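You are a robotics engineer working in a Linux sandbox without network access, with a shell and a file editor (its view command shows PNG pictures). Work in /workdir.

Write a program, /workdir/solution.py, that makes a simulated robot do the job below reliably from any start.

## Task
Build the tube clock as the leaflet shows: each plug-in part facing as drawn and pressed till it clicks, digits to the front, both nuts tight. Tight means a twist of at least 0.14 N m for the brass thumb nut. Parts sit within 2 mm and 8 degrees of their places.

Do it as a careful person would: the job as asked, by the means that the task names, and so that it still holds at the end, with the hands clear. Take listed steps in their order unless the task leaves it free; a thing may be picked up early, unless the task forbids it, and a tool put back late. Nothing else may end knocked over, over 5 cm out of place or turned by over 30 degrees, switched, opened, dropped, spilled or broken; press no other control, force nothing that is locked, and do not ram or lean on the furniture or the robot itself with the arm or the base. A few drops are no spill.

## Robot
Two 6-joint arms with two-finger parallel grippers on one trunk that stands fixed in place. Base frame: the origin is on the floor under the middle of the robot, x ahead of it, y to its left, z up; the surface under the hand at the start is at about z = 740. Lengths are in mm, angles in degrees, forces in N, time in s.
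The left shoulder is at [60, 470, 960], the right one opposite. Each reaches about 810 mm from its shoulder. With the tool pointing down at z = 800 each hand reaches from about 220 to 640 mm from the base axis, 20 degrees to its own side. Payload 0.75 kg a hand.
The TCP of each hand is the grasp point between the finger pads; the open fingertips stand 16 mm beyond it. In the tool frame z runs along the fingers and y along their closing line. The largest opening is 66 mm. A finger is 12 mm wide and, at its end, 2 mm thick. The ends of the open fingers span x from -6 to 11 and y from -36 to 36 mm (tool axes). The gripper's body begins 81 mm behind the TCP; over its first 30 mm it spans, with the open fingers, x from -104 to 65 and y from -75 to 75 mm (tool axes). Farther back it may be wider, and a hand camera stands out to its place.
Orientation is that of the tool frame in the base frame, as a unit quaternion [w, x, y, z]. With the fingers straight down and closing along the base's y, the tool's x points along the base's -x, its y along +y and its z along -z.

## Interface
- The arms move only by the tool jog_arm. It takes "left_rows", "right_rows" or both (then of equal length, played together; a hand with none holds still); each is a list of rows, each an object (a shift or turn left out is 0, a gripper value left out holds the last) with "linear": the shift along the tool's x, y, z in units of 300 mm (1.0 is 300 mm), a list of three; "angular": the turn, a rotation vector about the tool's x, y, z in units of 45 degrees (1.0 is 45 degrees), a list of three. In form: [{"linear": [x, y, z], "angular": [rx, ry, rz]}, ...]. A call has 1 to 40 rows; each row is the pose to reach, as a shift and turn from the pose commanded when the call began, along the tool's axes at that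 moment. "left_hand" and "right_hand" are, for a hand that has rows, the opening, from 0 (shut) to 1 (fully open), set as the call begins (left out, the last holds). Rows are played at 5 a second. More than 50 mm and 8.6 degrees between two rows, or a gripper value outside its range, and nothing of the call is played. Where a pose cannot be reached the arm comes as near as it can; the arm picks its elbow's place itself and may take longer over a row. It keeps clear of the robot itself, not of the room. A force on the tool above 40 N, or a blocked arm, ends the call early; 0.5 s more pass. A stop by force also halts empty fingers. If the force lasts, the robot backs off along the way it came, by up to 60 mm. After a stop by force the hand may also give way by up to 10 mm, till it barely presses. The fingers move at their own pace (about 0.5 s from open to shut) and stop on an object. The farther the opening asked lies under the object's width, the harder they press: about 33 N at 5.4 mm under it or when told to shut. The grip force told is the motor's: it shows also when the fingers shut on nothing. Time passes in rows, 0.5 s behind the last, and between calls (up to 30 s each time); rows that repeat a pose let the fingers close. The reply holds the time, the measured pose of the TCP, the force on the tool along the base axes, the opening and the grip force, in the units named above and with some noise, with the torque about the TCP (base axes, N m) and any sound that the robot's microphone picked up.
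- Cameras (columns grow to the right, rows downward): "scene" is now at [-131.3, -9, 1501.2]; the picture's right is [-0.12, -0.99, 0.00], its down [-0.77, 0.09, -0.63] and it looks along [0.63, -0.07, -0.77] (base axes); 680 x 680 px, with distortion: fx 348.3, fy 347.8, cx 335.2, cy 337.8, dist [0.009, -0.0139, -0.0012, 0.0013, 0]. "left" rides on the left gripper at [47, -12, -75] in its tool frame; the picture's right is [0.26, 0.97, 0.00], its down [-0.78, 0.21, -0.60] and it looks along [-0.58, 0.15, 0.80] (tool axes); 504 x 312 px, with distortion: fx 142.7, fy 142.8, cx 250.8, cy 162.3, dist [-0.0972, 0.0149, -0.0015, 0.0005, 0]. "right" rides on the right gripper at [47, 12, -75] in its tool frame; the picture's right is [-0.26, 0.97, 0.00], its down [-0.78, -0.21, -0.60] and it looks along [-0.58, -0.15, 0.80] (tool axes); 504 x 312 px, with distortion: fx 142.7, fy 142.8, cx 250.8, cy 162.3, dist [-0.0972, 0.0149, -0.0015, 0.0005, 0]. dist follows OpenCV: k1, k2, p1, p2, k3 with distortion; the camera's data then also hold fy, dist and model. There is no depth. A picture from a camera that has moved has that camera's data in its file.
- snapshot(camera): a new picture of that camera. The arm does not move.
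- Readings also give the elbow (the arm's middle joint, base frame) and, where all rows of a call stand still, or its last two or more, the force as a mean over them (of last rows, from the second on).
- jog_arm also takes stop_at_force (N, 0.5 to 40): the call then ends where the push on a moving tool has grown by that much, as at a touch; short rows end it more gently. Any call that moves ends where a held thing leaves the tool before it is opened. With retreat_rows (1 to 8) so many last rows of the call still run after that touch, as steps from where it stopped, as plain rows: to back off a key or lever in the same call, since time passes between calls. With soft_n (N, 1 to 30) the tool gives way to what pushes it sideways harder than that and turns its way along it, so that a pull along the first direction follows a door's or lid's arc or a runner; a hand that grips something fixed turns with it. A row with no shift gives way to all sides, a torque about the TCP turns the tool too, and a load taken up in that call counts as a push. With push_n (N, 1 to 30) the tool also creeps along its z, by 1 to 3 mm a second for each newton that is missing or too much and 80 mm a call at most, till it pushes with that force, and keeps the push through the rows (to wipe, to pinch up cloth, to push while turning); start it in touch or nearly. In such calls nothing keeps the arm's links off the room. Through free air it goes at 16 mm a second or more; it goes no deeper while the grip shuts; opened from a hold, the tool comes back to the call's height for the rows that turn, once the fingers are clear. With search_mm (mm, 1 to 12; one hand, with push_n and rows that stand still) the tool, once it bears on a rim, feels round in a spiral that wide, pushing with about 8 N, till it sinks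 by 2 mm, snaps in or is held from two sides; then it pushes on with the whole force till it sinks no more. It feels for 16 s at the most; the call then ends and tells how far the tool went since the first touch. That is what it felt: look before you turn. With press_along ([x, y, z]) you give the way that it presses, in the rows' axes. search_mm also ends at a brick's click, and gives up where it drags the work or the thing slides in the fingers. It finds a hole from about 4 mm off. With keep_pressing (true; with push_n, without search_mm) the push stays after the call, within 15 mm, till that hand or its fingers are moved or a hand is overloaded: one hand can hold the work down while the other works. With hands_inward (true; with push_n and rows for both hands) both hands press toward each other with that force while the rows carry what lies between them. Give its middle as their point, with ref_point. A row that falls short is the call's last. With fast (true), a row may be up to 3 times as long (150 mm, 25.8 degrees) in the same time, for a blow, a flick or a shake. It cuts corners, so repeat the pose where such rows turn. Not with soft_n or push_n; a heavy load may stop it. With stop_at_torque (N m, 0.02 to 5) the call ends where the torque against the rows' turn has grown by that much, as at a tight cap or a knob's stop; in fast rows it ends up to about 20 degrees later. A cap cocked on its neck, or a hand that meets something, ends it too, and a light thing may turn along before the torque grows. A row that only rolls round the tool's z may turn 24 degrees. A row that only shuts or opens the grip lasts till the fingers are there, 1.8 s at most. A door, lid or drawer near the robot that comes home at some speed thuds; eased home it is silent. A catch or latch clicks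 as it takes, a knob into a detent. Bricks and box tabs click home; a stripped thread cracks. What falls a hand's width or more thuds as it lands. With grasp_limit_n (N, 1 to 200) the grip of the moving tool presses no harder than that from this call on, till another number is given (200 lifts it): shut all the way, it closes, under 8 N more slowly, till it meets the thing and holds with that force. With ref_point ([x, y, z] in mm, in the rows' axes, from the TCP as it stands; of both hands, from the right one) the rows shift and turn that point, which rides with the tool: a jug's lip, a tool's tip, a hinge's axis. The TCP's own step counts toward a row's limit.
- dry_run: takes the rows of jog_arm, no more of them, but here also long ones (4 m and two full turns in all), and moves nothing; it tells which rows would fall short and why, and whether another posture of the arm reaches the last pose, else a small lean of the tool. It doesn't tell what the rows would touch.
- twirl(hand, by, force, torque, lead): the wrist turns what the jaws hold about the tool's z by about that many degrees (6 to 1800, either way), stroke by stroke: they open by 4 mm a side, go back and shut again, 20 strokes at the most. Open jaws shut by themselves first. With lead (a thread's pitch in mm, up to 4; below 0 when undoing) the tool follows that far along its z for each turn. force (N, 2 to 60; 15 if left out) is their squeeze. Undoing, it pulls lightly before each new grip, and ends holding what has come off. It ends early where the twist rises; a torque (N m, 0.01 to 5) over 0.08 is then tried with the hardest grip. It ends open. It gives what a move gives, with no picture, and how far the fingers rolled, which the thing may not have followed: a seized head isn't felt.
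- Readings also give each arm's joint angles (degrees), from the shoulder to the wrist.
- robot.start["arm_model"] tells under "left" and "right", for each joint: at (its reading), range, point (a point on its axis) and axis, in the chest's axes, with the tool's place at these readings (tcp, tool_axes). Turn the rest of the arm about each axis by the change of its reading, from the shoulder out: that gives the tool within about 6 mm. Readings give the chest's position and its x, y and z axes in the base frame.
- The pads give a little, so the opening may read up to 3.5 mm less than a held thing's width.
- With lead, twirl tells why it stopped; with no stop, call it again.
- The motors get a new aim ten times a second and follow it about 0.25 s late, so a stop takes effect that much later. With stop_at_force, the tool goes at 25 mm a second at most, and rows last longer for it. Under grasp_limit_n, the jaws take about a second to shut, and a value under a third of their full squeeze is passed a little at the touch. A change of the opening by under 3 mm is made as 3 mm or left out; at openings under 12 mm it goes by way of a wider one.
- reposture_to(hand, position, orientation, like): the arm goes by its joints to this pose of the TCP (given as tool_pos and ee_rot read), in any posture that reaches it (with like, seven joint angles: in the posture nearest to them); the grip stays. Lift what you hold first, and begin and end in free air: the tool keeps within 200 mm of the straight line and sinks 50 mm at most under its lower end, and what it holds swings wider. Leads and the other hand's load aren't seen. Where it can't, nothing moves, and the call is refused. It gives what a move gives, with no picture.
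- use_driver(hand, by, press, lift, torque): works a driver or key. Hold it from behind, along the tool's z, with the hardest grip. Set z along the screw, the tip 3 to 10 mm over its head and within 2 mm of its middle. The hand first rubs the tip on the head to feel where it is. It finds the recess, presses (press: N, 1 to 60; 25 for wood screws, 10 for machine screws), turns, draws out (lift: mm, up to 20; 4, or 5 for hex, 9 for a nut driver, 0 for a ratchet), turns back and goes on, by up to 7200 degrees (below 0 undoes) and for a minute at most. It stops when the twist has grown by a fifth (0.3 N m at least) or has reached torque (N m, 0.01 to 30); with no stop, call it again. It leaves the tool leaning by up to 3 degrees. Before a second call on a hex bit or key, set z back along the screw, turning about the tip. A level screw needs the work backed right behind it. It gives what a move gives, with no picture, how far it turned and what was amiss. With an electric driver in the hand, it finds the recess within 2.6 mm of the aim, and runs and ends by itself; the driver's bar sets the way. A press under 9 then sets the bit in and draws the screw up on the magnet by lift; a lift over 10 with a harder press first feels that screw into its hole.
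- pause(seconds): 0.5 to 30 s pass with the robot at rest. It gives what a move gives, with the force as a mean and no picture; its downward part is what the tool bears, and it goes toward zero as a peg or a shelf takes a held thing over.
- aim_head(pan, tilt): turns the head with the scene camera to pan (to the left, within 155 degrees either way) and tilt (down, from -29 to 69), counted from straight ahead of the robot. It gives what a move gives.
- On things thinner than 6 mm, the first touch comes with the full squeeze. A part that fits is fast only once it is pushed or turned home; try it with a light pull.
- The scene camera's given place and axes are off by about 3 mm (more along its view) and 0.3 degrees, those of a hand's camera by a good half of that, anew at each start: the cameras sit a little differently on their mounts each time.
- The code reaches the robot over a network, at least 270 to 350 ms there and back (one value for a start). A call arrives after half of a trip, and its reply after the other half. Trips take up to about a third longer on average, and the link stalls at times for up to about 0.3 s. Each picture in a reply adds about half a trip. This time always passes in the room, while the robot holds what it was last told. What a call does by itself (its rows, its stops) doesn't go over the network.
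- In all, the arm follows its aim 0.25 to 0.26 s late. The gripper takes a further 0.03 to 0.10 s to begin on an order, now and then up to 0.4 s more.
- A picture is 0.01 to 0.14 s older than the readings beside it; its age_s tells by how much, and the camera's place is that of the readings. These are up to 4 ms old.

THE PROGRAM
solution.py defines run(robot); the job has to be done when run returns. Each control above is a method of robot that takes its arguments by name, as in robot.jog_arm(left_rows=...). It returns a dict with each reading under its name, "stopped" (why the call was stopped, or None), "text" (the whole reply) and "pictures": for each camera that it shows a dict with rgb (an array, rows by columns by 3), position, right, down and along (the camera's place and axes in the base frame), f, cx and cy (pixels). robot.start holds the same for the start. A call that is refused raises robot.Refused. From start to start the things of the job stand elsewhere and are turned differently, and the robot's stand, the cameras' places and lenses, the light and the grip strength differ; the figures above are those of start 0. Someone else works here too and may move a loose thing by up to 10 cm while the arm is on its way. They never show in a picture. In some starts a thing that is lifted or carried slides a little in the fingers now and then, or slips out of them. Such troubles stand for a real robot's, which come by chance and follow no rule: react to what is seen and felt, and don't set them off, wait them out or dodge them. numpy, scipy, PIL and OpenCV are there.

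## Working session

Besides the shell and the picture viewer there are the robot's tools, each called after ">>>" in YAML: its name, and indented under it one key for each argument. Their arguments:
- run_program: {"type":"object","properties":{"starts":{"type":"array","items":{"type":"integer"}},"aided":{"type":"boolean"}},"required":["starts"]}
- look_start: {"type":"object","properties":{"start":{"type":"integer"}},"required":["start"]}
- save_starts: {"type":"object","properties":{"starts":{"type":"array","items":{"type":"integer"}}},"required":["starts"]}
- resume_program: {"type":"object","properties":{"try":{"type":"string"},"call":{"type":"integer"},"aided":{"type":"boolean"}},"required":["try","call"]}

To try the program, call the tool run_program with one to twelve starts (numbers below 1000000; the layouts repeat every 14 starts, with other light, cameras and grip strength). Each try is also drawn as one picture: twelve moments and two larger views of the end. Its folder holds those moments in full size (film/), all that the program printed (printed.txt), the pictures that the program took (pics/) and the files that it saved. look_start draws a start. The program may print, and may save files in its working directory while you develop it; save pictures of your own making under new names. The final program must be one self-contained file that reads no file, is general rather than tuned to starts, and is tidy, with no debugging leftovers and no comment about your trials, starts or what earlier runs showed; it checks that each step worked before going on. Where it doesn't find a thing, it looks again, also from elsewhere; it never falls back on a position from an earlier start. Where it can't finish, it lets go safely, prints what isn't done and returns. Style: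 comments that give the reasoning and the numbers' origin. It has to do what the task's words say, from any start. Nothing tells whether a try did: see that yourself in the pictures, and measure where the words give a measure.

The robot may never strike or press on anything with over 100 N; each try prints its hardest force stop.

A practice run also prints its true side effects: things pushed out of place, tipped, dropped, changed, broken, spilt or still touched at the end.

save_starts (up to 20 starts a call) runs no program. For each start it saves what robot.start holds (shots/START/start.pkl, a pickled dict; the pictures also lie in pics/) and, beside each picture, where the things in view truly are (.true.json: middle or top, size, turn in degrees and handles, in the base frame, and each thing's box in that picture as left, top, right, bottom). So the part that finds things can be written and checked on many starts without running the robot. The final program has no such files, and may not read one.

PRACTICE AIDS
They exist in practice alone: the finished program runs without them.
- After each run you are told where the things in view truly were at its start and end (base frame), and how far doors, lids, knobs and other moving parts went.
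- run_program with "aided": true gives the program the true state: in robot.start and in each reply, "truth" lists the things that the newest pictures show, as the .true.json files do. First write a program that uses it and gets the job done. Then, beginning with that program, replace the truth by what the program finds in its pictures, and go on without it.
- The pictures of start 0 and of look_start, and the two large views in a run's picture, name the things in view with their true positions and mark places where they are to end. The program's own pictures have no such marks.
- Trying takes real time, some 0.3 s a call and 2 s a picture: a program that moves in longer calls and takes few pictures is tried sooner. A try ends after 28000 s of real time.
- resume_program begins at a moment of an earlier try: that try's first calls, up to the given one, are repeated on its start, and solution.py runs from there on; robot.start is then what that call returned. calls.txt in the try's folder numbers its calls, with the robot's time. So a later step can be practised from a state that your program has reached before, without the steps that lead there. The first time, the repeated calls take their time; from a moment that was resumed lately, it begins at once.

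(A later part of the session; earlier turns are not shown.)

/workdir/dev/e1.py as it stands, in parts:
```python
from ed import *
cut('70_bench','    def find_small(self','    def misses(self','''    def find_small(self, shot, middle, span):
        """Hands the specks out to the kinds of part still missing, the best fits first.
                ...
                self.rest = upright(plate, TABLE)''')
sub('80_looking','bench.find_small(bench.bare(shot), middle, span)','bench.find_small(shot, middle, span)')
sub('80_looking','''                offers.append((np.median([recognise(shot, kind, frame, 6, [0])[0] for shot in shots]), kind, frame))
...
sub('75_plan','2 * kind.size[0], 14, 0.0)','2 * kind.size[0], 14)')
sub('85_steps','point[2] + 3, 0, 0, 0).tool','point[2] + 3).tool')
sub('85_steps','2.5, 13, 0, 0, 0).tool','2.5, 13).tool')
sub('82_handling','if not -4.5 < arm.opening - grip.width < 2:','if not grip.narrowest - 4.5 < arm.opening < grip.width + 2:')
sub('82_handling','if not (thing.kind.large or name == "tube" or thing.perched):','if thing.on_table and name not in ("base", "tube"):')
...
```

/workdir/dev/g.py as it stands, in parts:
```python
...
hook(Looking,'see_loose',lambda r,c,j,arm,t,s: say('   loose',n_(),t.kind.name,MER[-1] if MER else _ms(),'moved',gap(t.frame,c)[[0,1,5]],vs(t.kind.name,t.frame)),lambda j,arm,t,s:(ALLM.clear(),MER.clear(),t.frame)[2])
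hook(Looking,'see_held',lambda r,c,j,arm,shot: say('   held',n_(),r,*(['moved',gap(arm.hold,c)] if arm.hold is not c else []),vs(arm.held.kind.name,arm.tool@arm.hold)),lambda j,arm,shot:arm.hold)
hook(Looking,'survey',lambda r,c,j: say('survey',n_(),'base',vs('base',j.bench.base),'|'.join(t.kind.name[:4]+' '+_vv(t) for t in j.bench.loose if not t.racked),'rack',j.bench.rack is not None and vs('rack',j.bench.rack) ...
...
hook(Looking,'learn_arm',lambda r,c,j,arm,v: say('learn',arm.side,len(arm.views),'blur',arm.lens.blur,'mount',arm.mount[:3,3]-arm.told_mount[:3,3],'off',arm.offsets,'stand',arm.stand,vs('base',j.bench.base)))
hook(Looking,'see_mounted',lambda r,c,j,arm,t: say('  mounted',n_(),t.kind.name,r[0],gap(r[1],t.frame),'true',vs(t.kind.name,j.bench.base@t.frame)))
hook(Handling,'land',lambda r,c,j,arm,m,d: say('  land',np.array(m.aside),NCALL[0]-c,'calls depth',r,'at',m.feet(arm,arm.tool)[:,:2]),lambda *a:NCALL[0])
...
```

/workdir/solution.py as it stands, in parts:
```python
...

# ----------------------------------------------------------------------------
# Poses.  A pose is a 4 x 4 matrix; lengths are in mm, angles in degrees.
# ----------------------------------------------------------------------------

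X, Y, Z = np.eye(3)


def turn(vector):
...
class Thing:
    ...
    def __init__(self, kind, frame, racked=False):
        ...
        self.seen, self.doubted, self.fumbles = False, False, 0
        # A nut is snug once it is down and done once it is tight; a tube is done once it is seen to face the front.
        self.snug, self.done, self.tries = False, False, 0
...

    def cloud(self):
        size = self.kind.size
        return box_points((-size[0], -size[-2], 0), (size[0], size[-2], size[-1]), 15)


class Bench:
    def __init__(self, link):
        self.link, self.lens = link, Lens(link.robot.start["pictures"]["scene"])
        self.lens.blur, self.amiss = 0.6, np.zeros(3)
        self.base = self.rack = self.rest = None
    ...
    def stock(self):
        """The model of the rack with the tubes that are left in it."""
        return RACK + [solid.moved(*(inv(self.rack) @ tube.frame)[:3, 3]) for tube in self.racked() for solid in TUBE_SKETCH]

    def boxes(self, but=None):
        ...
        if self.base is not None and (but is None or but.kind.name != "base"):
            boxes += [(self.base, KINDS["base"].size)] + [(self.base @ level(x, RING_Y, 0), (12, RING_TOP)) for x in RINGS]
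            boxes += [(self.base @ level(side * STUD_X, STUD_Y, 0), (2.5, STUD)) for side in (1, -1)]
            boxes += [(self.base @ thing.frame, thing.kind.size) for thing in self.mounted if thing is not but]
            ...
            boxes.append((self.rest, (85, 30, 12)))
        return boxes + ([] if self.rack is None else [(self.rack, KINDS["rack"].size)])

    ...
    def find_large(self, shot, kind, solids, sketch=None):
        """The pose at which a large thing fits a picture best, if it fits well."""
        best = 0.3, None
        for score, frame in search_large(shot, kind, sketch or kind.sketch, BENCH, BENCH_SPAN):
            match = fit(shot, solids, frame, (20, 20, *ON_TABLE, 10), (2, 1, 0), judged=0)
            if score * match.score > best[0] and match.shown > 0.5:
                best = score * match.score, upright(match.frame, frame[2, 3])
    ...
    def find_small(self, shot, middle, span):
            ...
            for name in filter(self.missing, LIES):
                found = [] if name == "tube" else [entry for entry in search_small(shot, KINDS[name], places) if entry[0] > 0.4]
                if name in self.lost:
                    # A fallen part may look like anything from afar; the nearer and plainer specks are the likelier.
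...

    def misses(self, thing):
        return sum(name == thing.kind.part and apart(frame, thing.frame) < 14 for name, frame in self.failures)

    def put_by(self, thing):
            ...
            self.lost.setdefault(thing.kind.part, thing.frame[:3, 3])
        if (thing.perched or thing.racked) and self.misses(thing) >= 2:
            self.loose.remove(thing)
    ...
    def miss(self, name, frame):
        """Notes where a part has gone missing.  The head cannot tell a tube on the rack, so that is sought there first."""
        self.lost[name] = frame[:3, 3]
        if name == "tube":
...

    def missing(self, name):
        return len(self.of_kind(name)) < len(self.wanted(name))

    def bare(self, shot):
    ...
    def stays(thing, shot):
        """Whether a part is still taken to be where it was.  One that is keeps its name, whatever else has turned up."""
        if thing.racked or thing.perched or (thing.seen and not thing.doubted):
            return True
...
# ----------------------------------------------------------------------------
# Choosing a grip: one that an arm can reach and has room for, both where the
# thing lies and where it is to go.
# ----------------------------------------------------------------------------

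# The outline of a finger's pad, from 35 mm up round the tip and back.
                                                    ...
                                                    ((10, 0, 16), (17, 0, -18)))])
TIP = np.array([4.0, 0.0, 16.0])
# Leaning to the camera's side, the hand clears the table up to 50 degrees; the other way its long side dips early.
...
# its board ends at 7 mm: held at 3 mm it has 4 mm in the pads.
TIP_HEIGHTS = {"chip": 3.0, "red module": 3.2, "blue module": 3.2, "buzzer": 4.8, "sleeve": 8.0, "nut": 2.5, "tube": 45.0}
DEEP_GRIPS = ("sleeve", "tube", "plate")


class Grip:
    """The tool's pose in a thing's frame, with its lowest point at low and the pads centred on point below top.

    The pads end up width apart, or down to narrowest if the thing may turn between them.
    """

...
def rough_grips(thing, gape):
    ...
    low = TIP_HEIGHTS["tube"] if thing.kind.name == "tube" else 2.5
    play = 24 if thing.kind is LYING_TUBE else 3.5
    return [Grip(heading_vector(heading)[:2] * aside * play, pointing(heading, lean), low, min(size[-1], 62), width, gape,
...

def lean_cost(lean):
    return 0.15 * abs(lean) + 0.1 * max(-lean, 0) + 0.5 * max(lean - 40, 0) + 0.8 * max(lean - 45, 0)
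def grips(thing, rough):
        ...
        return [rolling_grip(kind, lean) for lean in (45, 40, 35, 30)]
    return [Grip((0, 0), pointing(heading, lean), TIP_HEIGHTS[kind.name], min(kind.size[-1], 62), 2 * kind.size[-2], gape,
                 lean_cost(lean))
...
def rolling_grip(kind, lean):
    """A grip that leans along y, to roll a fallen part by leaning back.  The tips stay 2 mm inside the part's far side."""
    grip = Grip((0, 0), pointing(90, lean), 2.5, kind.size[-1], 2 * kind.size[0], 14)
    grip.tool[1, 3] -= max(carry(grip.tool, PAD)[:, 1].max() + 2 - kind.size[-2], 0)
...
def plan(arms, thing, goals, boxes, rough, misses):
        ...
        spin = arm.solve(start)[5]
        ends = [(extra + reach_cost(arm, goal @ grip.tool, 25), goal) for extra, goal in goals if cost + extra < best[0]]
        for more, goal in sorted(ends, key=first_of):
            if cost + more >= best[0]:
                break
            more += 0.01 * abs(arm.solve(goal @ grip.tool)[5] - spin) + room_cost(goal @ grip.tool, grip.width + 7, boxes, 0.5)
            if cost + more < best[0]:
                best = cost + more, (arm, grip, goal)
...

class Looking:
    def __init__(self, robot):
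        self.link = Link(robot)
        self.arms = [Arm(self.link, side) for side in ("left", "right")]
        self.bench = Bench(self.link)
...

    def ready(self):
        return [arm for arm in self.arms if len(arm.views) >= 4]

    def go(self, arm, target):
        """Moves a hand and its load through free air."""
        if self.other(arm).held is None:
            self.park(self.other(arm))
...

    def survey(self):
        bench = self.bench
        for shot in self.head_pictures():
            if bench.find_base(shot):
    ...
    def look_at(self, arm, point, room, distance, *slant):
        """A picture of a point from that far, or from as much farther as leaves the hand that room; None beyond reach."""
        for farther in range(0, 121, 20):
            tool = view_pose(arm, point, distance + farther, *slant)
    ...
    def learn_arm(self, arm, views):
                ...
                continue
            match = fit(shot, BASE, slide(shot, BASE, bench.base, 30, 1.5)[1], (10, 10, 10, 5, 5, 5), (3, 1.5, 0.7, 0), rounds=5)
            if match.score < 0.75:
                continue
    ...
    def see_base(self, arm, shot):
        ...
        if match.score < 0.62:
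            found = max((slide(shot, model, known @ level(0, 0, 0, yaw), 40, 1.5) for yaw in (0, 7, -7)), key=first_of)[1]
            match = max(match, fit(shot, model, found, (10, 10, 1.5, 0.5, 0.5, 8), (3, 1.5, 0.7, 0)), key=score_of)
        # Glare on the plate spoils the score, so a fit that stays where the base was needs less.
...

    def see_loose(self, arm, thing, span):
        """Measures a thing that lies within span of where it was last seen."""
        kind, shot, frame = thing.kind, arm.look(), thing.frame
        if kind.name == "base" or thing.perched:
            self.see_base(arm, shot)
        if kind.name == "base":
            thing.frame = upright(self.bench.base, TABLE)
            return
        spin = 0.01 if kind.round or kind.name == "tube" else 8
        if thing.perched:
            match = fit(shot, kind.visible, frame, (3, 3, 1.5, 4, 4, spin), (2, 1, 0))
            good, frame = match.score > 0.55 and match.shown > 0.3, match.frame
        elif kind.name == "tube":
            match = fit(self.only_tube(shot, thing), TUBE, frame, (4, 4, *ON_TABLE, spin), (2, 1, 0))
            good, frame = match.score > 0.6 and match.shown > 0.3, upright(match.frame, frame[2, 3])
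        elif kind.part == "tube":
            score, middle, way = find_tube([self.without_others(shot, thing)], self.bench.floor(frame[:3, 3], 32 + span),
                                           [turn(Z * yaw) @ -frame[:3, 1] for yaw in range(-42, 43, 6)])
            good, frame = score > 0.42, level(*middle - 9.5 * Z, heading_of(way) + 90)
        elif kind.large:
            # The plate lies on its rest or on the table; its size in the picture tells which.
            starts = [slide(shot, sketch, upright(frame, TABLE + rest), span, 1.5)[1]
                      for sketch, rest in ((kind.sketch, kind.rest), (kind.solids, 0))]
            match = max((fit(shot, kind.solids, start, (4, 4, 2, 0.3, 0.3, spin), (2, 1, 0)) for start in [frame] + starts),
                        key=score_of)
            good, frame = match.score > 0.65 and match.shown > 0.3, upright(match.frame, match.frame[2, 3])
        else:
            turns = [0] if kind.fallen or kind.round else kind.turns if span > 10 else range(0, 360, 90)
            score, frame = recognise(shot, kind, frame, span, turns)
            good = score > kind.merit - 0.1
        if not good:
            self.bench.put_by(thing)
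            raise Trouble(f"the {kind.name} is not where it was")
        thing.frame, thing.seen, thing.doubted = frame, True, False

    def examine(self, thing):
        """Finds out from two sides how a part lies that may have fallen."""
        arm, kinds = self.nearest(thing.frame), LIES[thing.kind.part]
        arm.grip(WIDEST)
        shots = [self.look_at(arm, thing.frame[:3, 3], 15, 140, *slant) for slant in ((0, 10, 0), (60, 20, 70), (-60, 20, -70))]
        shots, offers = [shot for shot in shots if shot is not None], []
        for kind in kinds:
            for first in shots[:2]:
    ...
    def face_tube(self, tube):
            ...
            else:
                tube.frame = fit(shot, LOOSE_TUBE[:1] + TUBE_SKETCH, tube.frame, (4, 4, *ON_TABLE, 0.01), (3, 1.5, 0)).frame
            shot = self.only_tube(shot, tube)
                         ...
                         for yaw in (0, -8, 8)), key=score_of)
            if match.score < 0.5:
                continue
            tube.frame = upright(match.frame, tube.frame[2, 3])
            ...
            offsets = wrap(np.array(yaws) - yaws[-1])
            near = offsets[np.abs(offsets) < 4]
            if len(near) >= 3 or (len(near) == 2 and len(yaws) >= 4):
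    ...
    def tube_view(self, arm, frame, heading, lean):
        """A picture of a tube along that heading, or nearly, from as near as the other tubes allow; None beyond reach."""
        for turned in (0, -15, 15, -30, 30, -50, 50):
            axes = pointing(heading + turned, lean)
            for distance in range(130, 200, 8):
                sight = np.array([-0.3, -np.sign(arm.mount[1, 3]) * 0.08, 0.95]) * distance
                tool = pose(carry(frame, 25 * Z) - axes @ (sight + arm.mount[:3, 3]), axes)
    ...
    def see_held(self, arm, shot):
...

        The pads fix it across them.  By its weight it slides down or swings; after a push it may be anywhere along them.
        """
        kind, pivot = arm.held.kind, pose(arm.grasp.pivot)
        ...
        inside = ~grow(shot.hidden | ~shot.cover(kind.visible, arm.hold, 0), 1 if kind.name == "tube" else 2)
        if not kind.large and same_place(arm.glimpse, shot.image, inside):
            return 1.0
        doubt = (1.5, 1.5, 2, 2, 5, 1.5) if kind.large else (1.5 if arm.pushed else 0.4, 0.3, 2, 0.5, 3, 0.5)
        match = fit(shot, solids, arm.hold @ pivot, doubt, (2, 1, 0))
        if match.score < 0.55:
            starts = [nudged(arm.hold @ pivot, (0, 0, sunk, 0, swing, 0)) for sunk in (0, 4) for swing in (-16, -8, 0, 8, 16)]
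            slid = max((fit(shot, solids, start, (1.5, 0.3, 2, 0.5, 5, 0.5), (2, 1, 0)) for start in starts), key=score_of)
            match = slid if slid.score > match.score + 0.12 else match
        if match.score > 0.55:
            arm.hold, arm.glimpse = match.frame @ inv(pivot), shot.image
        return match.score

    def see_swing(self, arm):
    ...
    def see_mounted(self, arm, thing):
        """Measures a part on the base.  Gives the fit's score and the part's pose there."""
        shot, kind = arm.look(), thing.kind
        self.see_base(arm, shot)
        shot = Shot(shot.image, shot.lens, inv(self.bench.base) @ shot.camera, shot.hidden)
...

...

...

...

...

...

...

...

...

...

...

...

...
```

```bash
cd /workdir/dev; head -c 60 ../src/60_calib.py | od -c | head -3; python - <<'E'
from ed import *
sub('55_room','''        least = min(room(arm.tool_at(joints)) for joints in [first] + arm.line(ends[1], 20, first) if joints is not None)
''','''        path = [first] + arm.line(ends[1], 20, first)
        least = min(room(arm.tool_at(joints)) for joints in path if joints is not None)
''')
sub('60_calib','''def view_pose''','''
# ----------------------------------------------------------------------------
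# Calibration.
# ----------------------------------------------------------------------------


def view_pose''')
cut('60_calib','''    # The robot's description allows''','''    guess =''','''    # The robot's description allows for some degrees at the joints, and 6 mm or so in the head camera's guess.
    doubts = np.r_[np.tile([1.5, 1.5, 1.5, 3, 3, 3, 1, 1, 1, 0.2, 0.2, 0.2, 4, 4], len(arms)),
                   np.tile([6, 6, 1], len(anchors))]
''')
sub('60_calib','''    floor = np.diag''','''    # The joints' play makes each view some tenths of a mm and of a degree less sure than its fit says.
    floor = np.diag''')
sub('60_calib','''    count = 14 * len(arms)
''','''    # Each arm has six offsets, six numbers for its bend and two for its stand.
    count = 14 * len(arms)
''')
# ---- 70
sub('70_bench','''class Bench:
    def __init__''','''class Bench:
    """The poses of the base, the rack and the plate's rest, the loose and the mounted parts, and the head camera."""

    def __init__''')
sub('70_bench','''        self.lens.blur, self.amiss''','''        # amiss is how far the head camera's given place is off, by the hands' account.
        self.lens.blur, self.amiss''')
sub('70_bench','''        # A nut is snug once''','''        # A nut is snug once''')
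sub('70_bench','''    def cloud(self):
''','''    def cloud(self):
        """Points on its outside, in its own frame."""
''')
sub('70_bench','''        return RACK + [solid.moved(*(inv(self.rack) @ tube.frame)[:3, 3]) for tube in self.racked() for solid in TUBE_SKETCH]
''','''        places = [(inv(self.rack) @ tube.frame)[:3, 3] for tube in self.racked()]
        return RACK + [solid.moved(*place) for place in places for solid in TUBE_SKETCH]
''')
sub('70_bench','''            boxes += [(self.base, KINDS["base"].size)] + [(self.base @ level(x, RING_Y, 0), (12, RING_TOP)) for x in RINGS]
''','''            boxes.append((self.base, KINDS["base"].size))
            boxes += [(self.base @ level(x, RING_Y, 0), (12, RING_TOP)) for x in RINGS]
''')
sub('70_bench','''        """The pose at which a large thing fits a picture best, if it fits well."""
''','''        """The pose at which a large thing fits a picture best, if it fits well.

        The search's score and the fit's are multiplied; 0.3 asks for about 0.55 of each.
        """
''')
sub('70_bench','''                found = [] if name == "tube" else [entry for entry in search_small(shot, KINDS[name], places) if entry[0] > 0.4]
''','''                found = [] if name == "tube" else search_small(shot, KINDS[name], places)
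                found = [(score, frame) for score, frame in found if score > 0.4]
''')
sub('70_bench','''        """Notes where a part has gone missing.  The head cannot tell a tube on the rack, so that is sought there first."""
''','''        """Notes where a part has gone missing.  The head cannot tell a stray tube on the rack, so a hand looks first."""
''')
sub('70_bench','''        """Whether a part is still taken to be where it was.  One that is keeps its name, whatever else has turned up."""
''','''        """Whether a part is still taken to be where it was.  If so it keeps its name, whatever else has turned up."""
''')
sub('70_bench','''    def misses(self, thing):
''','''    def misses(self, thing):
        """How often this kind of part was sought in vain about where this one is."""
''')
sub('70_bench','''        if (thing.perched or thing.racked) and''','''        # The survey takes these on trust, so they are struck off here.
        if (thing.perched or thing.racked) and''')
sub('70_bench','''    def missing(self, name):
''','''    def missing(self, name):
        """Whether fewer such parts are known than the clock still needs."""
''')
sub('70_bench','''        return boxes + ([] if''','''        return boxes + ([] if''')
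# ---- 75
sub('75_plan','''TIP = np.array''','''# The middle of the fingertips.
TIP = np.array''')
sub('75_plan','''TIP_HEIGHTS = {"chip": 3.0, "red module": 3.2, "blue module": 3.2, "buzzer": 4.8, "sleeve": 8.0, "nut": 2.5, "tube": 45.0}
''','''TIP_HEIGHTS = {"chip": 3.0, "red module": 3.2, "blue module": 3.2, "buzzer": 4.8, "sleeve": 8.0, "nut": 2.5,
               "tube": 45.0}
# These lie so deep in the pads that a millimetre of height does not matter.
''')
sub('75_plan','''# Choosing a grip: one that an arm can reach and has room for, both where the
# thing lies and where it is to go.
''','''# Choosing a grip: one that an arm can reach and has room for, both where the
# thing lies and where it is to go.  The costs only rank the grips: 1 stands for
# 7 degrees of lean, 3 degrees nearer a joint's end or 0.7 mm less room.
''')
sub('75_plan','''    The pads end up width apart, or down to narrowest if the thing may turn between them.
''','''    The fingers open by gape more than width.  They end up width apart, or down to narrowest if the thing may turn
    between them.  pivot is the middle of what they hold.
''')
cut('75_plan','''    play = 24 if''','''def lean_cost''','''    # A lying tube is so long that it is only taken square, and it may be taken by either end.
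    long = thing.kind is LYING_TUBE
    return [Grip(heading_vector(heading)[:2] * aside * (24 if long else 3.5), pointing(heading, lean), low,
                 min(size[-1], GLASS_TOP), width, gape, lean_cost(lean) + 0.3 * abs(askew) + 10 * abs(aside),
                 2 * min(size[:-1]) if askew else None)
            for heading, width, askew in sides if width < 50 and not (askew and long) for lean in LEANS
            for aside in ((0, 1, -1) if abs(lean) <= 10 else [0])]


''')
cut('75_plan','''    return [Grip((0, 0), pointing(heading, lean), TIP_HEIGHTS''','''    grip = Grip((0, 0), pointing(90''','''    # A part that has to be pressed home gets less lean, as the push would swing it between the pads.
    return [Grip((0, 0), pointing(heading, lean), TIP_HEIGHTS[kind.name], min(kind.size[-1], GLASS_TOP),
                 2 * kind.size[-2], gape, lean_cost(lean))
            for heading in (ALL_ROUND if len(kind.size) == 2 else (0, 180))
            for lean in LEANS if lean <= (15 if kind.name in PLUGS else 25)]


def rolling_grip(kind, lean):
    """A grip that leans along y, to roll a fallen part by leaning back.  The tips stay 2 mm inside its far side."""
''')
sub('75_plan','''DEEP_GRIPS = ("sleeve", "tube", "plate")
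''','''DEEP_GRIPS = ("sleeve", "tube", "plate")
# Above this a tube is too narrow to touch the pads.
GLASS_TOP = 62.0
''')
sub('75_plan','''        ends = [(extra + reach_cost(arm, goal @ grip.tool, 25), goal) for extra, goal in goals if cost + extra < best[0]]
''','''        ends = [(extra + reach_cost(arm, goal @ grip.tool, 25), goal)
                for extra, goal in goals if cost + extra < best[0]]
''')
sub('75_plan','''            more += 0.01 * abs(arm.solve(goal @ grip.tool)[5] - spin) + room_cost(goal @ grip.tool, grip.width + 7, boxes, 0.5)
''','''            # To let go, the fingers open by 7 mm or so.
            end = goal @ grip.tool
            more += 0.01 * abs(arm.solve(end)[5] - spin) + room_cost(end, grip.width + 7, boxes, 0.5)
''')
# ---- 80
sub('80_looking','''class Looking:
    def __init__''','''class Looking:
    """The robot's ways of finding and measuring things.  Each one that fails raises Trouble."""

    def __init__''')
sub('80_looking','''    def ready(self):
''','''    def ready(self):
        """The arms that are calibrated; four views from different sides fix the offsets."""
''')
sub('80_looking','''        """Moves a hand and its load through free air."""
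''','''        """Moves a hand and its load through free air, with the other hand out of the way."""
''')
sub('80_looking','''    def survey(self):
''','''    def survey(self):
        """Takes stock with the head; if that cannot find the base, the hands look for it."""
''')
sub('80_looking','''        """A picture of a point from that far, or from as much farther as leaves the hand that room; None beyond reach."""
''','''        """A picture of a point from that far, or as much farther as leaves the hand that room; None beyond reach."""
''')
sub('80_looking','''            match = fit(shot, BASE, slide(shot, BASE, bench.base, 30, 1.5)[1], (10, 10, 10, 5, 5, 5), (3, 1.5, 0.7, 0), rounds=5)
''','''            start = slide(shot, BASE, bench.base, 30, 1.5)[1]
            match = fit(shot, BASE, start, (10, 10, 10, 5, 5, 5), (3, 1.5, 0.7, 0), rounds=5)
''')
sub('80_looking','''            found = max((slide(shot, model, known @ level(0, 0, 0, yaw), 40, 1.5) for yaw in (0, 7, -7)), key=first_of)[1]
            match = max(match, fit(shot, model, found,''','''            # It may have been pushed farther than a fit reaches.
            found = [slide(shot, model, known @ level(0, 0, 0, yaw), 40, 1.5) for yaw in (0, 7, -7)]
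            start = max(found, key=first_of)[1]
            match = max(match, fit(shot, model, start,''')
cut('80_looking','''    def see_loose(self''','''        for kind in kinds:''','''    def see_loose(self, arm, thing, span):
        """Measures a thing that lies within span of where it was last seen."""
        kind, shot, frame = thing.kind, arm.look(), thing.frame
        if kind.name == "base" or thing.perched:
            self.see_base(arm, shot)
        if kind.name == "base":
            thing.frame = upright(self.bench.base, TABLE)
            return
        # A tube's turn is better known from face_tube than from above.
        spin = 0.01 if kind.round or kind.name == "tube" else 8
        if thing.perched:
            match = fit(shot, kind.visible, frame, (3, 3, 1.5, 4, 4, spin), (2, 1, 0))
            good, frame = match.score > 0.55 and match.shown > 0.3, match.frame
        elif kind.name == "tube":
            match = fit(self.only_tube(shot, thing), TUBE, frame, (4, 4, *ON_TABLE, spin), (2, 1, 0))
            good, frame = match.score > 0.6 and match.shown > 0.3, upright(match.frame, frame[2, 3])
        elif kind is LYING_TUBE:
            places = self.bench.floor(frame[:3, 3], 32 + span)
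            ways = [turn(Z * yaw) @ -frame[:3, 1] for yaw in range(-42, 43, 6)]
            score, middle, way = find_tube([self.without_others(shot, thing)], places, ways)
            # Seen along its length from here, a lying tube is 10 mm in doubt; only a plain move counts.
            good, found = score > 0.42, level(*middle - 9.5 * Z, heading_of(way) + 90)
            frame = found if apart(found, frame) > 14 else frame
        elif kind.large:
            # The plate lies on its rest or on the table; its size in the picture tells which.
            starts = [frame] + [slide(shot, sketch, upright(frame, TABLE + rest), span, 1.5)[1]
                                for sketch, rest in ((kind.sketch, kind.rest), (kind.solids, 0))]
            match = max((fit(shot, kind.solids, start, (4, 4, 2, 0.3, 0.3, spin), (2, 1, 0)) for start in starts),
                        key=score_of)
            good, frame = match.score > 0.65 and match.shown > 0.3, upright(match.frame, match.frame[2, 3])
        else:
            turns = [0] if kind.fallen or kind.round else kind.turns if span > 10 else range(0, 360, 90)
            score, frame = recognise(shot, kind, frame, span, turns)
            good = score > kind.merit - 0.1
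        if not good:
            self.bench.put_by(thing)
            raise Trouble(f"the {kind.name} is not where it was")
        thing.frame, thing.seen, thing.doubted = frame, True, False

    def examine(self, thing):
        """Finds out from three sides how a part lies that may have fallen."""
        arm, kinds = self.nearest(thing.frame), LIES[thing.kind.part]
        arm.grip(WIDEST)
        shots = [self.look_at(arm, thing.frame[:3, 3], 15, 140, *slant)
                 for slant in ((0, 10, 0), (60, 20, 70), (-60, 20, -70))]
        shots, offers = [shot for shot in shots if shot is not None], []
''')
cut('80_looking','''                tube.frame = fit(shot, LOOSE_TUBE[:1]''','''            if match.score < 0.5:
                continue''','''                sketch = LOOSE_TUBE[:1] + TUBE_SKETCH
                tube.frame = fit(shot, sketch, tube.frame, (4, 4, *ON_TABLE, 0.01), (3, 1.5, 0)).frame
            shot = self.only_tube(shot, tube)
            # A fit finds the turn from 8 degrees off; till two views are in, every turn is tried.
            turns = range(-45, 46, 15) if len(yaws) > 1 else range(0, 360, 15)
            rough = max((fit(shot, TUBE, tube.frame @ level(0, 0, 0, yaw), (1, 1, *ON_TABLE, 8), (0.5,), rounds=2,
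                             judged=0.5) for yaw in turns), key=score_of)
            match = max((fit(shot, TUBE, rough.frame @ level(0, 0, 0, yaw), (1, 1, *ON_TABLE, 15), (1, 0, 0))
                         for yaw in (0, -8, 8)), key=score_of)
''')
sub('80_looking','''            near = offsets[''','''            # Half of the 8 degrees that the task allows.
            near = offsets[''')
sub('80_looking','''        """A picture of a tube along that heading, or nearly, from as near as the other tubes allow; None beyond reach."""
''','''        """A picture of a tube along about that heading, from as near as the other tubes allow; None beyond reach."""
''')
sub('80_looking','''                sight = np.array([-0.3''','''                # This line of sight passes just above the fingertips.
                sight = np.array([-0.3''')
sub('80_looking','''        The pads fix it across them.  By its weight it slides down or swings; after a push it may be anywhere along them.
''','''        The pads fix it across them.  By its weight it slides down or swings; a push may move it anywhere along them.
''')
cut('80_looking','''            starts = [nudged(arm.hold @ pivot, (0, 0, sunk''','''            match = slid if''','''            starts = [nudged(arm.hold @ pivot, (0, 0, sunk, 0, swing, 0))
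                      for sunk in (0, 4) for swing in (-16, -8, 0, 8, 16)]
            slid = max((fit(shot, solids, start, (1.5, 0.3, 2, 0.5, 5, 0.5), (2, 1, 0)) for start in starts),
                       key=score_of)
''')
sub('80_looking','''        if not kind.large and same_place(arm.glimpse, shot.image, inside):
            return 1.0
''','''        if not kind.large and same_place(arm.glimpse, shot.image, inside):
            return
''')
sub('80_looking','''            arm.hold, arm.glimpse = match.frame @ inv(pivot), shot.image
        return match.score
''','''            arm.hold, arm.glimpse = match.frame @ inv(pivot), shot.image
''')
sub('80_looking','''        """Measures a part on the base.  Gives the fit's score and the part's pose there."""
''','''        """Measures a part's pose on the base."""
''')
cut('80_looking','''        match = fit(shot, kind.solids, thing.frame, (2, 2, 2, 1, 1''',None,'''        return fit(shot, kind.solids, thing.frame, (2, 2, 2, 1, 1, 0.01 if kind.round else 4), (1.5, 0.7, 0)).frame
''')
sub('85_steps','self.see_mounted(arm, plate)[1]','self.see_mounted(arm, plate)')
sub('/workdir/dev/g.py',"t.kind.name,r[0],gap(r[1],t.frame)","t.kind.name,LAST['m'].score,gap(r,t.frame)")
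sub('/workdir/dev/g.py',"say('   held',n_(),r,","say('   held',n_(),LAST['m'].score if arm.hold is not c else 'same',")
# ---- 82
sub('82_handling','''    """An opening or a stud of the base, as the pose there of a part whose foot just meets it."""
''','''    """An opening or a stud of the base, as the pose there of a part whose foot just meets it; aside shifts the aim."""
''')
sub('82_handling','''    def tool(self, arm, above):
''','''    def tool(self, arm, above):
        """The tool's pose with the held part that far above."""
''')
sub('82_handling','''    def feet(self, arm, tool):
''','''    def feet(self, arm, tool):
        """How far the held part's feet are from their places, with the tool at that pose."""
''')
sub('82_handling','''class Handling(Looking):
''','''class Handling(Looking):
    """The robot's ways of moving things."""

''')
sub('82_handling','''            choice = plan(self.ready(), thing, goals, self.bench.boxes(thing), rough, thing.fumbles + self.bench.misses(thing))
''','''            misses = thing.fumbles + self.bench.misses(thing)
            choice = plan(self.ready(), thing, goals, self.bench.boxes(thing), rough, misses)
''')
sub('82_handling','''                arm.move(raised(arm, arm.tool, 15), pace=5, free=False)
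''','''                # Slowly at first, as a tube stands 11 mm deep in the rack.
                arm.move(raised(arm, arm.tool, 15), pace=5, free=False)
''')
sub('82_handling','''        """Lets the open fingers down round a thing.  The joints are so soft that a finger that lands on it does no harm."""
''','''        """Lets the open fingers down round a thing.  The joints are so soft that one that lands on it does no harm."""
''')
sub('82_handling','''    def close_on(self, arm, thing, grip):
''','''    def close_on(self, arm, thing, grip):
        """Grips a thing, and checks by the opening that it is held."""
''')
sub('82_handling','''            if max(abs(frame[2, 3] - tool[2, 3]) for frame in (before, arm.tool)) < (2.5 if name in DEEP_GRIPS else 1.2):
''','''            off = max(abs(frame[2, 3] - tool[2, 3]) for frame in (before, arm.tool))
            if off < (2.5 if name in DEEP_GRIPS else 1.2):
''')
sub('82_handling','''    def let_go(self, arm, gape=8):
''','''    def let_go(self, arm, gape=8):
        """Opens by gape and draws back along the fingers, slowly while they are beside the part."""
''')
sub('82_handling','''    def lift_off(self, arm, mouth):
''','''    def lift_off(self, arm, mouth):
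        """Takes the held part 3.5 mm above a mouth, if it is near enough to touch."""
''')
cut('82_handling','''        goals = [(cost, level(*place, yaw)) for cost, place in sorted''','''        return goals''','''        goals = [(cost, level(*place, yaw))
                 for cost, place in sorted(places, key=first_of)[:12] for yaw in ALL_ROUND[::2]]
        if thing.kind.fallen:
            # It has to be rolled on from there.
            tool = rolling_grip(thing.kind, 45).tool
            goals = [(cost + min(30, room_cost(goal @ tool, 40, boxes)
                                 + min(reach_cost(arm, goal @ tool) for arm in self.ready())), goal)
                     for cost, goal in goals]
''')
sub('82_handling','''        boxes = bench.boxes(thing) + [(avoid,''','''        # The base is given 20 mm more all round, and a place 38 mm: half of an open hand and the part's own doubt.
        boxes = bench.boxes(thing) + [(avoid,''')
sub('82_handling','''        if tilt_of(goal) > 30:
''','''        # A part that was rolled is taken to stand till it is looked at.
        if tilt_of(goal) > 30:
''')
# ---- 85
sub('85_steps','''class Job(Handling):
''','''class Job(Handling):
    """The leaflet's steps."""

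''')
cut('85_steps','''    def place_base(self):''','''        place = min((nudged''','''    def place_base(self):
        """Carries the base to a free place near the work place; small parts that lie there are moved off first."""
        bench, hemmed_in = self.bench, self.in_the_way(self.bench.base)

        def cost(place):
            off = gap(place, WORK_PLACE)
            # Moving a small part weighs as much as 60 mm of distance; the others cannot be moved.
            return 0.2 * abs(off[0]) + 0.15 * abs(off[1]) + 0.2 * abs(off[5]) + sum(
                100 if thing in hemmed_in or thing.racked or thing.kind.large else 12
                for thing in self.in_the_way(place))

''')
sub('85_steps','''    def check_lie(self, thing):
''','''    def check_lie(self, thing):
        """Once a part of some kind has been lost, any of that kind may lie on its side."""
''')
sub('85_steps','''        # The near row of tubes goes first, as it hides the far one.
''','''        # What has given trouble waits its turn.  The near row of tubes goes first, as it hides the far one.
''')
sub('85_steps','''            taken = self.take(thing, [(self.seat_cost(name, seat), base @ seat @ level(0, 0, 0, yaw))
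                                      for seat in bench.wanted(name) for yaw in (ALL_ROUND if thing.kind.round else [0])])
''','''            yaws = ALL_ROUND if thing.kind.round else [0]
            taken = self.take(thing, [(self.seat_cost(name, seat), base @ seat @ level(0, 0, 0, yaw))
                                      for seat in bench.wanted(name) for yaw in yaws])
''')
sub('85_steps','''    def book(self, thing, seat, height):
''','''    def book(self, thing, seat, height):
        """Notes a part as mounted."""
''')
sub('85_steps','''        """Presses harder and harder till the click."""
''','''        """Presses harder and harder till the click; by the task's words a push fit takes 30 N at the most."""
''')
sub('85_steps','''            arm.press(-8 * Z, TIP)
''','''            # The ring rubs; a tube that follows 8 N by a third of the ring's height is in it.
            arm.press(-8 * Z, TIP)
''')
sub('85_steps','''        self.push_home(arm, (16, 21) if tube else (10,))
''','''        # The pads pass on some 21 N to the glass, and 10 N to the 4 mm by which they hold a module.
        self.push_home(arm, (16, 21) if tube else (10,))
''')
sub('85_steps','''    def mount(self, name):
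''','''    def mount(self, name):
        """Fetches one part of this kind and puts it in its place."""
''')
cut('85_steps','''        arm = self.nearest(bench.base @ thing.frame)
        if apart(arm.tool''','''            arm.grip(width + 13)''','''        arm, tool = self.nearest(bench.base @ thing.frame), bench.base @ thing.frame @ grip
        # Between two strokes the fingers are still round the part.
        if apart(arm.tool, tool) > 20 or arm.tool[2, 3] > tool[2, 3] + 10:
''')
sub('85_steps','''            self.go(arm, bench.base @ thing.frame @ grip @ pose(-above * Z))
        else:
            arm.move(shifted(bench.base @ thing.frame @ grip, 4 * Z))
        self.see_base(arm, arm.look())
        self.descend(arm, bench.base @ thing.frame @ grip)
        arm.settle(bench.base @ thing.frame @ grip, 0.8, 2)
''','''            self.go(arm, tool @ pose(-above * Z))
        else:
            arm.move(shifted(tool, 4 * Z))
        self.see_base(arm, arm.look())
        tool = bench.base @ thing.frame @ grip
        self.descend(arm, tool)
        arm.settle(tool, 0.8, 2)
''')
sub('85_steps','''            if arm.opening < 10 and''','''            # Fingers that shut on the bare stud mean that the nut has come off it.
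            if arm.opening < 10 and''')
sub('85_steps','''    def loosen_grip(self, arm):
''','''    def loosen_grip(self, arm):
        """Opens far enough for the fingers to turn back round a nut."""
''')
sub('85_steps','''        """Turns a nut down by strokes of the wrist till it meets the plate.  A stroke fills one call's 40 rows."""
''','''        """Turns a nut down by strokes of the wrist till it meets the plate.

        A stroke of 300 degrees fills one call's 40 rows, and the nut has some 6 turns to go.  The stop at 0.06 N m is
        over the wrist's own friction and well under what would turn the base.
        """
''')
sub('85_steps','''        """A tube that has turned a little in the fingers still clicks home; it is twisted to the front and pressed again.

        It is held from front and back, where its neighbours leave room.
''','''        """Checks that a tube faces the front, and else twists it there and presses it again.

        One that has turned a little in the fingers still clicks home.  Of the 8 degrees allowed, 3.5 are kept for the
        measurement's error.  It is held from front and back, where its neighbours leave room.
''')
sub('90_run','''def finish(job):''','''def finish(job):''')
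sub('85_steps','''    def left_to_do(self):
''','''    def left_to_do(self):
        """What is not done yet, in words."""
''')
E
cd ../src; awk 'length>120{print FILENAME":"FNR":"$0}' *.py; cd ../dev; ./build.sh; python -m pyflakes ../solution.py 2>&1 | head; python -m pycodestyle --max-line-length=120 ../solution.py 2>&1 | head; wc ../solution.py
```

```text
0000000  \n   d   e   f       v   i   e   w   _   p   o   s   e   (   a
0000020   r   m   ,       p   o   i   n   t   ,       d   i   s   t   a
0000040   n   c   e   ,       s   p   i   n   =   0   .   0   ,       l
70_bench.py:205:        """Notes where a part has gone missing.  The head cannot tell a stray tube on the rack, so a hand looks first."""
python3.13: No module named pyflakes
python3.13: No module named pycodestyle
  2900  19726 150551 ../solution.py
```

```bash
cd /workdir && ls && ls src dev && wc -l src/*.py solution.py && cat dev/build.sh && awk 'length>120{print FILENAME": "FNR}' src/*.py
```

```text
dev
pics
runs
shots
solution.py
src
src_old_039
src_old_047
src_old_050
src_old_055
src_old_057
src_old_060
src_old_063
start0
v
dev:
b1.py
b2.py
b3.py
b4.py
ba.pkl
ba1.py
ba2.py
ba3.pkl
ba3.py
ba4.py
baseP.pkl
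baseP0.pkl
baseP1.pkl
basefit.pkl
basefit.py
basefit2.py
basefit3.py
basefit4.py
build.sh
close.pkl
common.py
d1.py
d2.py
d3.py
d4.py
d5.py
d6.py
d7.py
d8.py
d9.py
det.py
e1.py
e10.py
e11.py
e12.py
e13.py
e14.py
e15.py
e16.py
e17.py
e2.py
e3.py
e4.py
e5.py
e6.py
e7.py
e8.py
e9.py
ed.py
fing.pkl
fingers.py
fingers2.py
fingers3.py
g.py
gam.py
gam2.py
gr.py
gr2.py
h.py
id.pkl
id0.py
id1.pkl
id1.py
id2.py
j1.py
j2.py
j3.py
j4.py
k1.py
kin1.pkl
kin1.py
kin2.py
kin3.py
l1.py
l2.py
lay.py
lib0.py
mv.py
mv2.py
mv3.py
mv4.py
neg.pkl
o1.txt
o2.txt
ov.py
p1.py
p9.py
parts.py
pl.py
pl.sh
pl2.py
pln.py
prof.py
q1.py
q2.py
q3.py
q4.py
q5.py
r1.py
r2.py
r3.py
r4.py
r5.py
s1.py
shape.py
show.py
stat.sh
sv.py
t1.py
t2.py
t3.py
tube.pkl
tube.py
tube2.py
tube3.py
u1.py
u2.py
u3.pkl
u3.py
u4.py
u5.py
u6.py
u7.py
u8.py
v1.py
v2.py
v3.py
v4.py
v5.py
v6.py
v7.py
view.py
w1.py
w2.py
w3.py
w4.py
w5.py
w6.py
w7.py
w8.py
x.py
x_047.py
x_drop.py

src:
10_geom.py
20_vision.py
30_things.py
40_look.py
45_fingers.py
50_arm.py
55_room.py
60_calib.py
70_bench.py
75_plan.py
80_looking.py
82_handling.py
85_steps.py
90_run.py
   117 src/10_geom.py
   384 src/20_vision.py
   140 src/30_things.py
   252 src/40_look.py
    68 src/45_fingers.py
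   281 src/50_arm.py
    85 src/55_room.py
    61 src/60_calib.py
   275 src/70_bench.py
   161 src/75_plan.py
   423 src/80_looking.py
   287 src/82_handling.py
   341 src/85_steps.py
    25 src/90_run.py
  2900 solution.py
  5800 total
#!/bin/bash
cd /workdir; cat src/[0-9]*.py "$@" > solution.py
src/70_bench.py: 205
```

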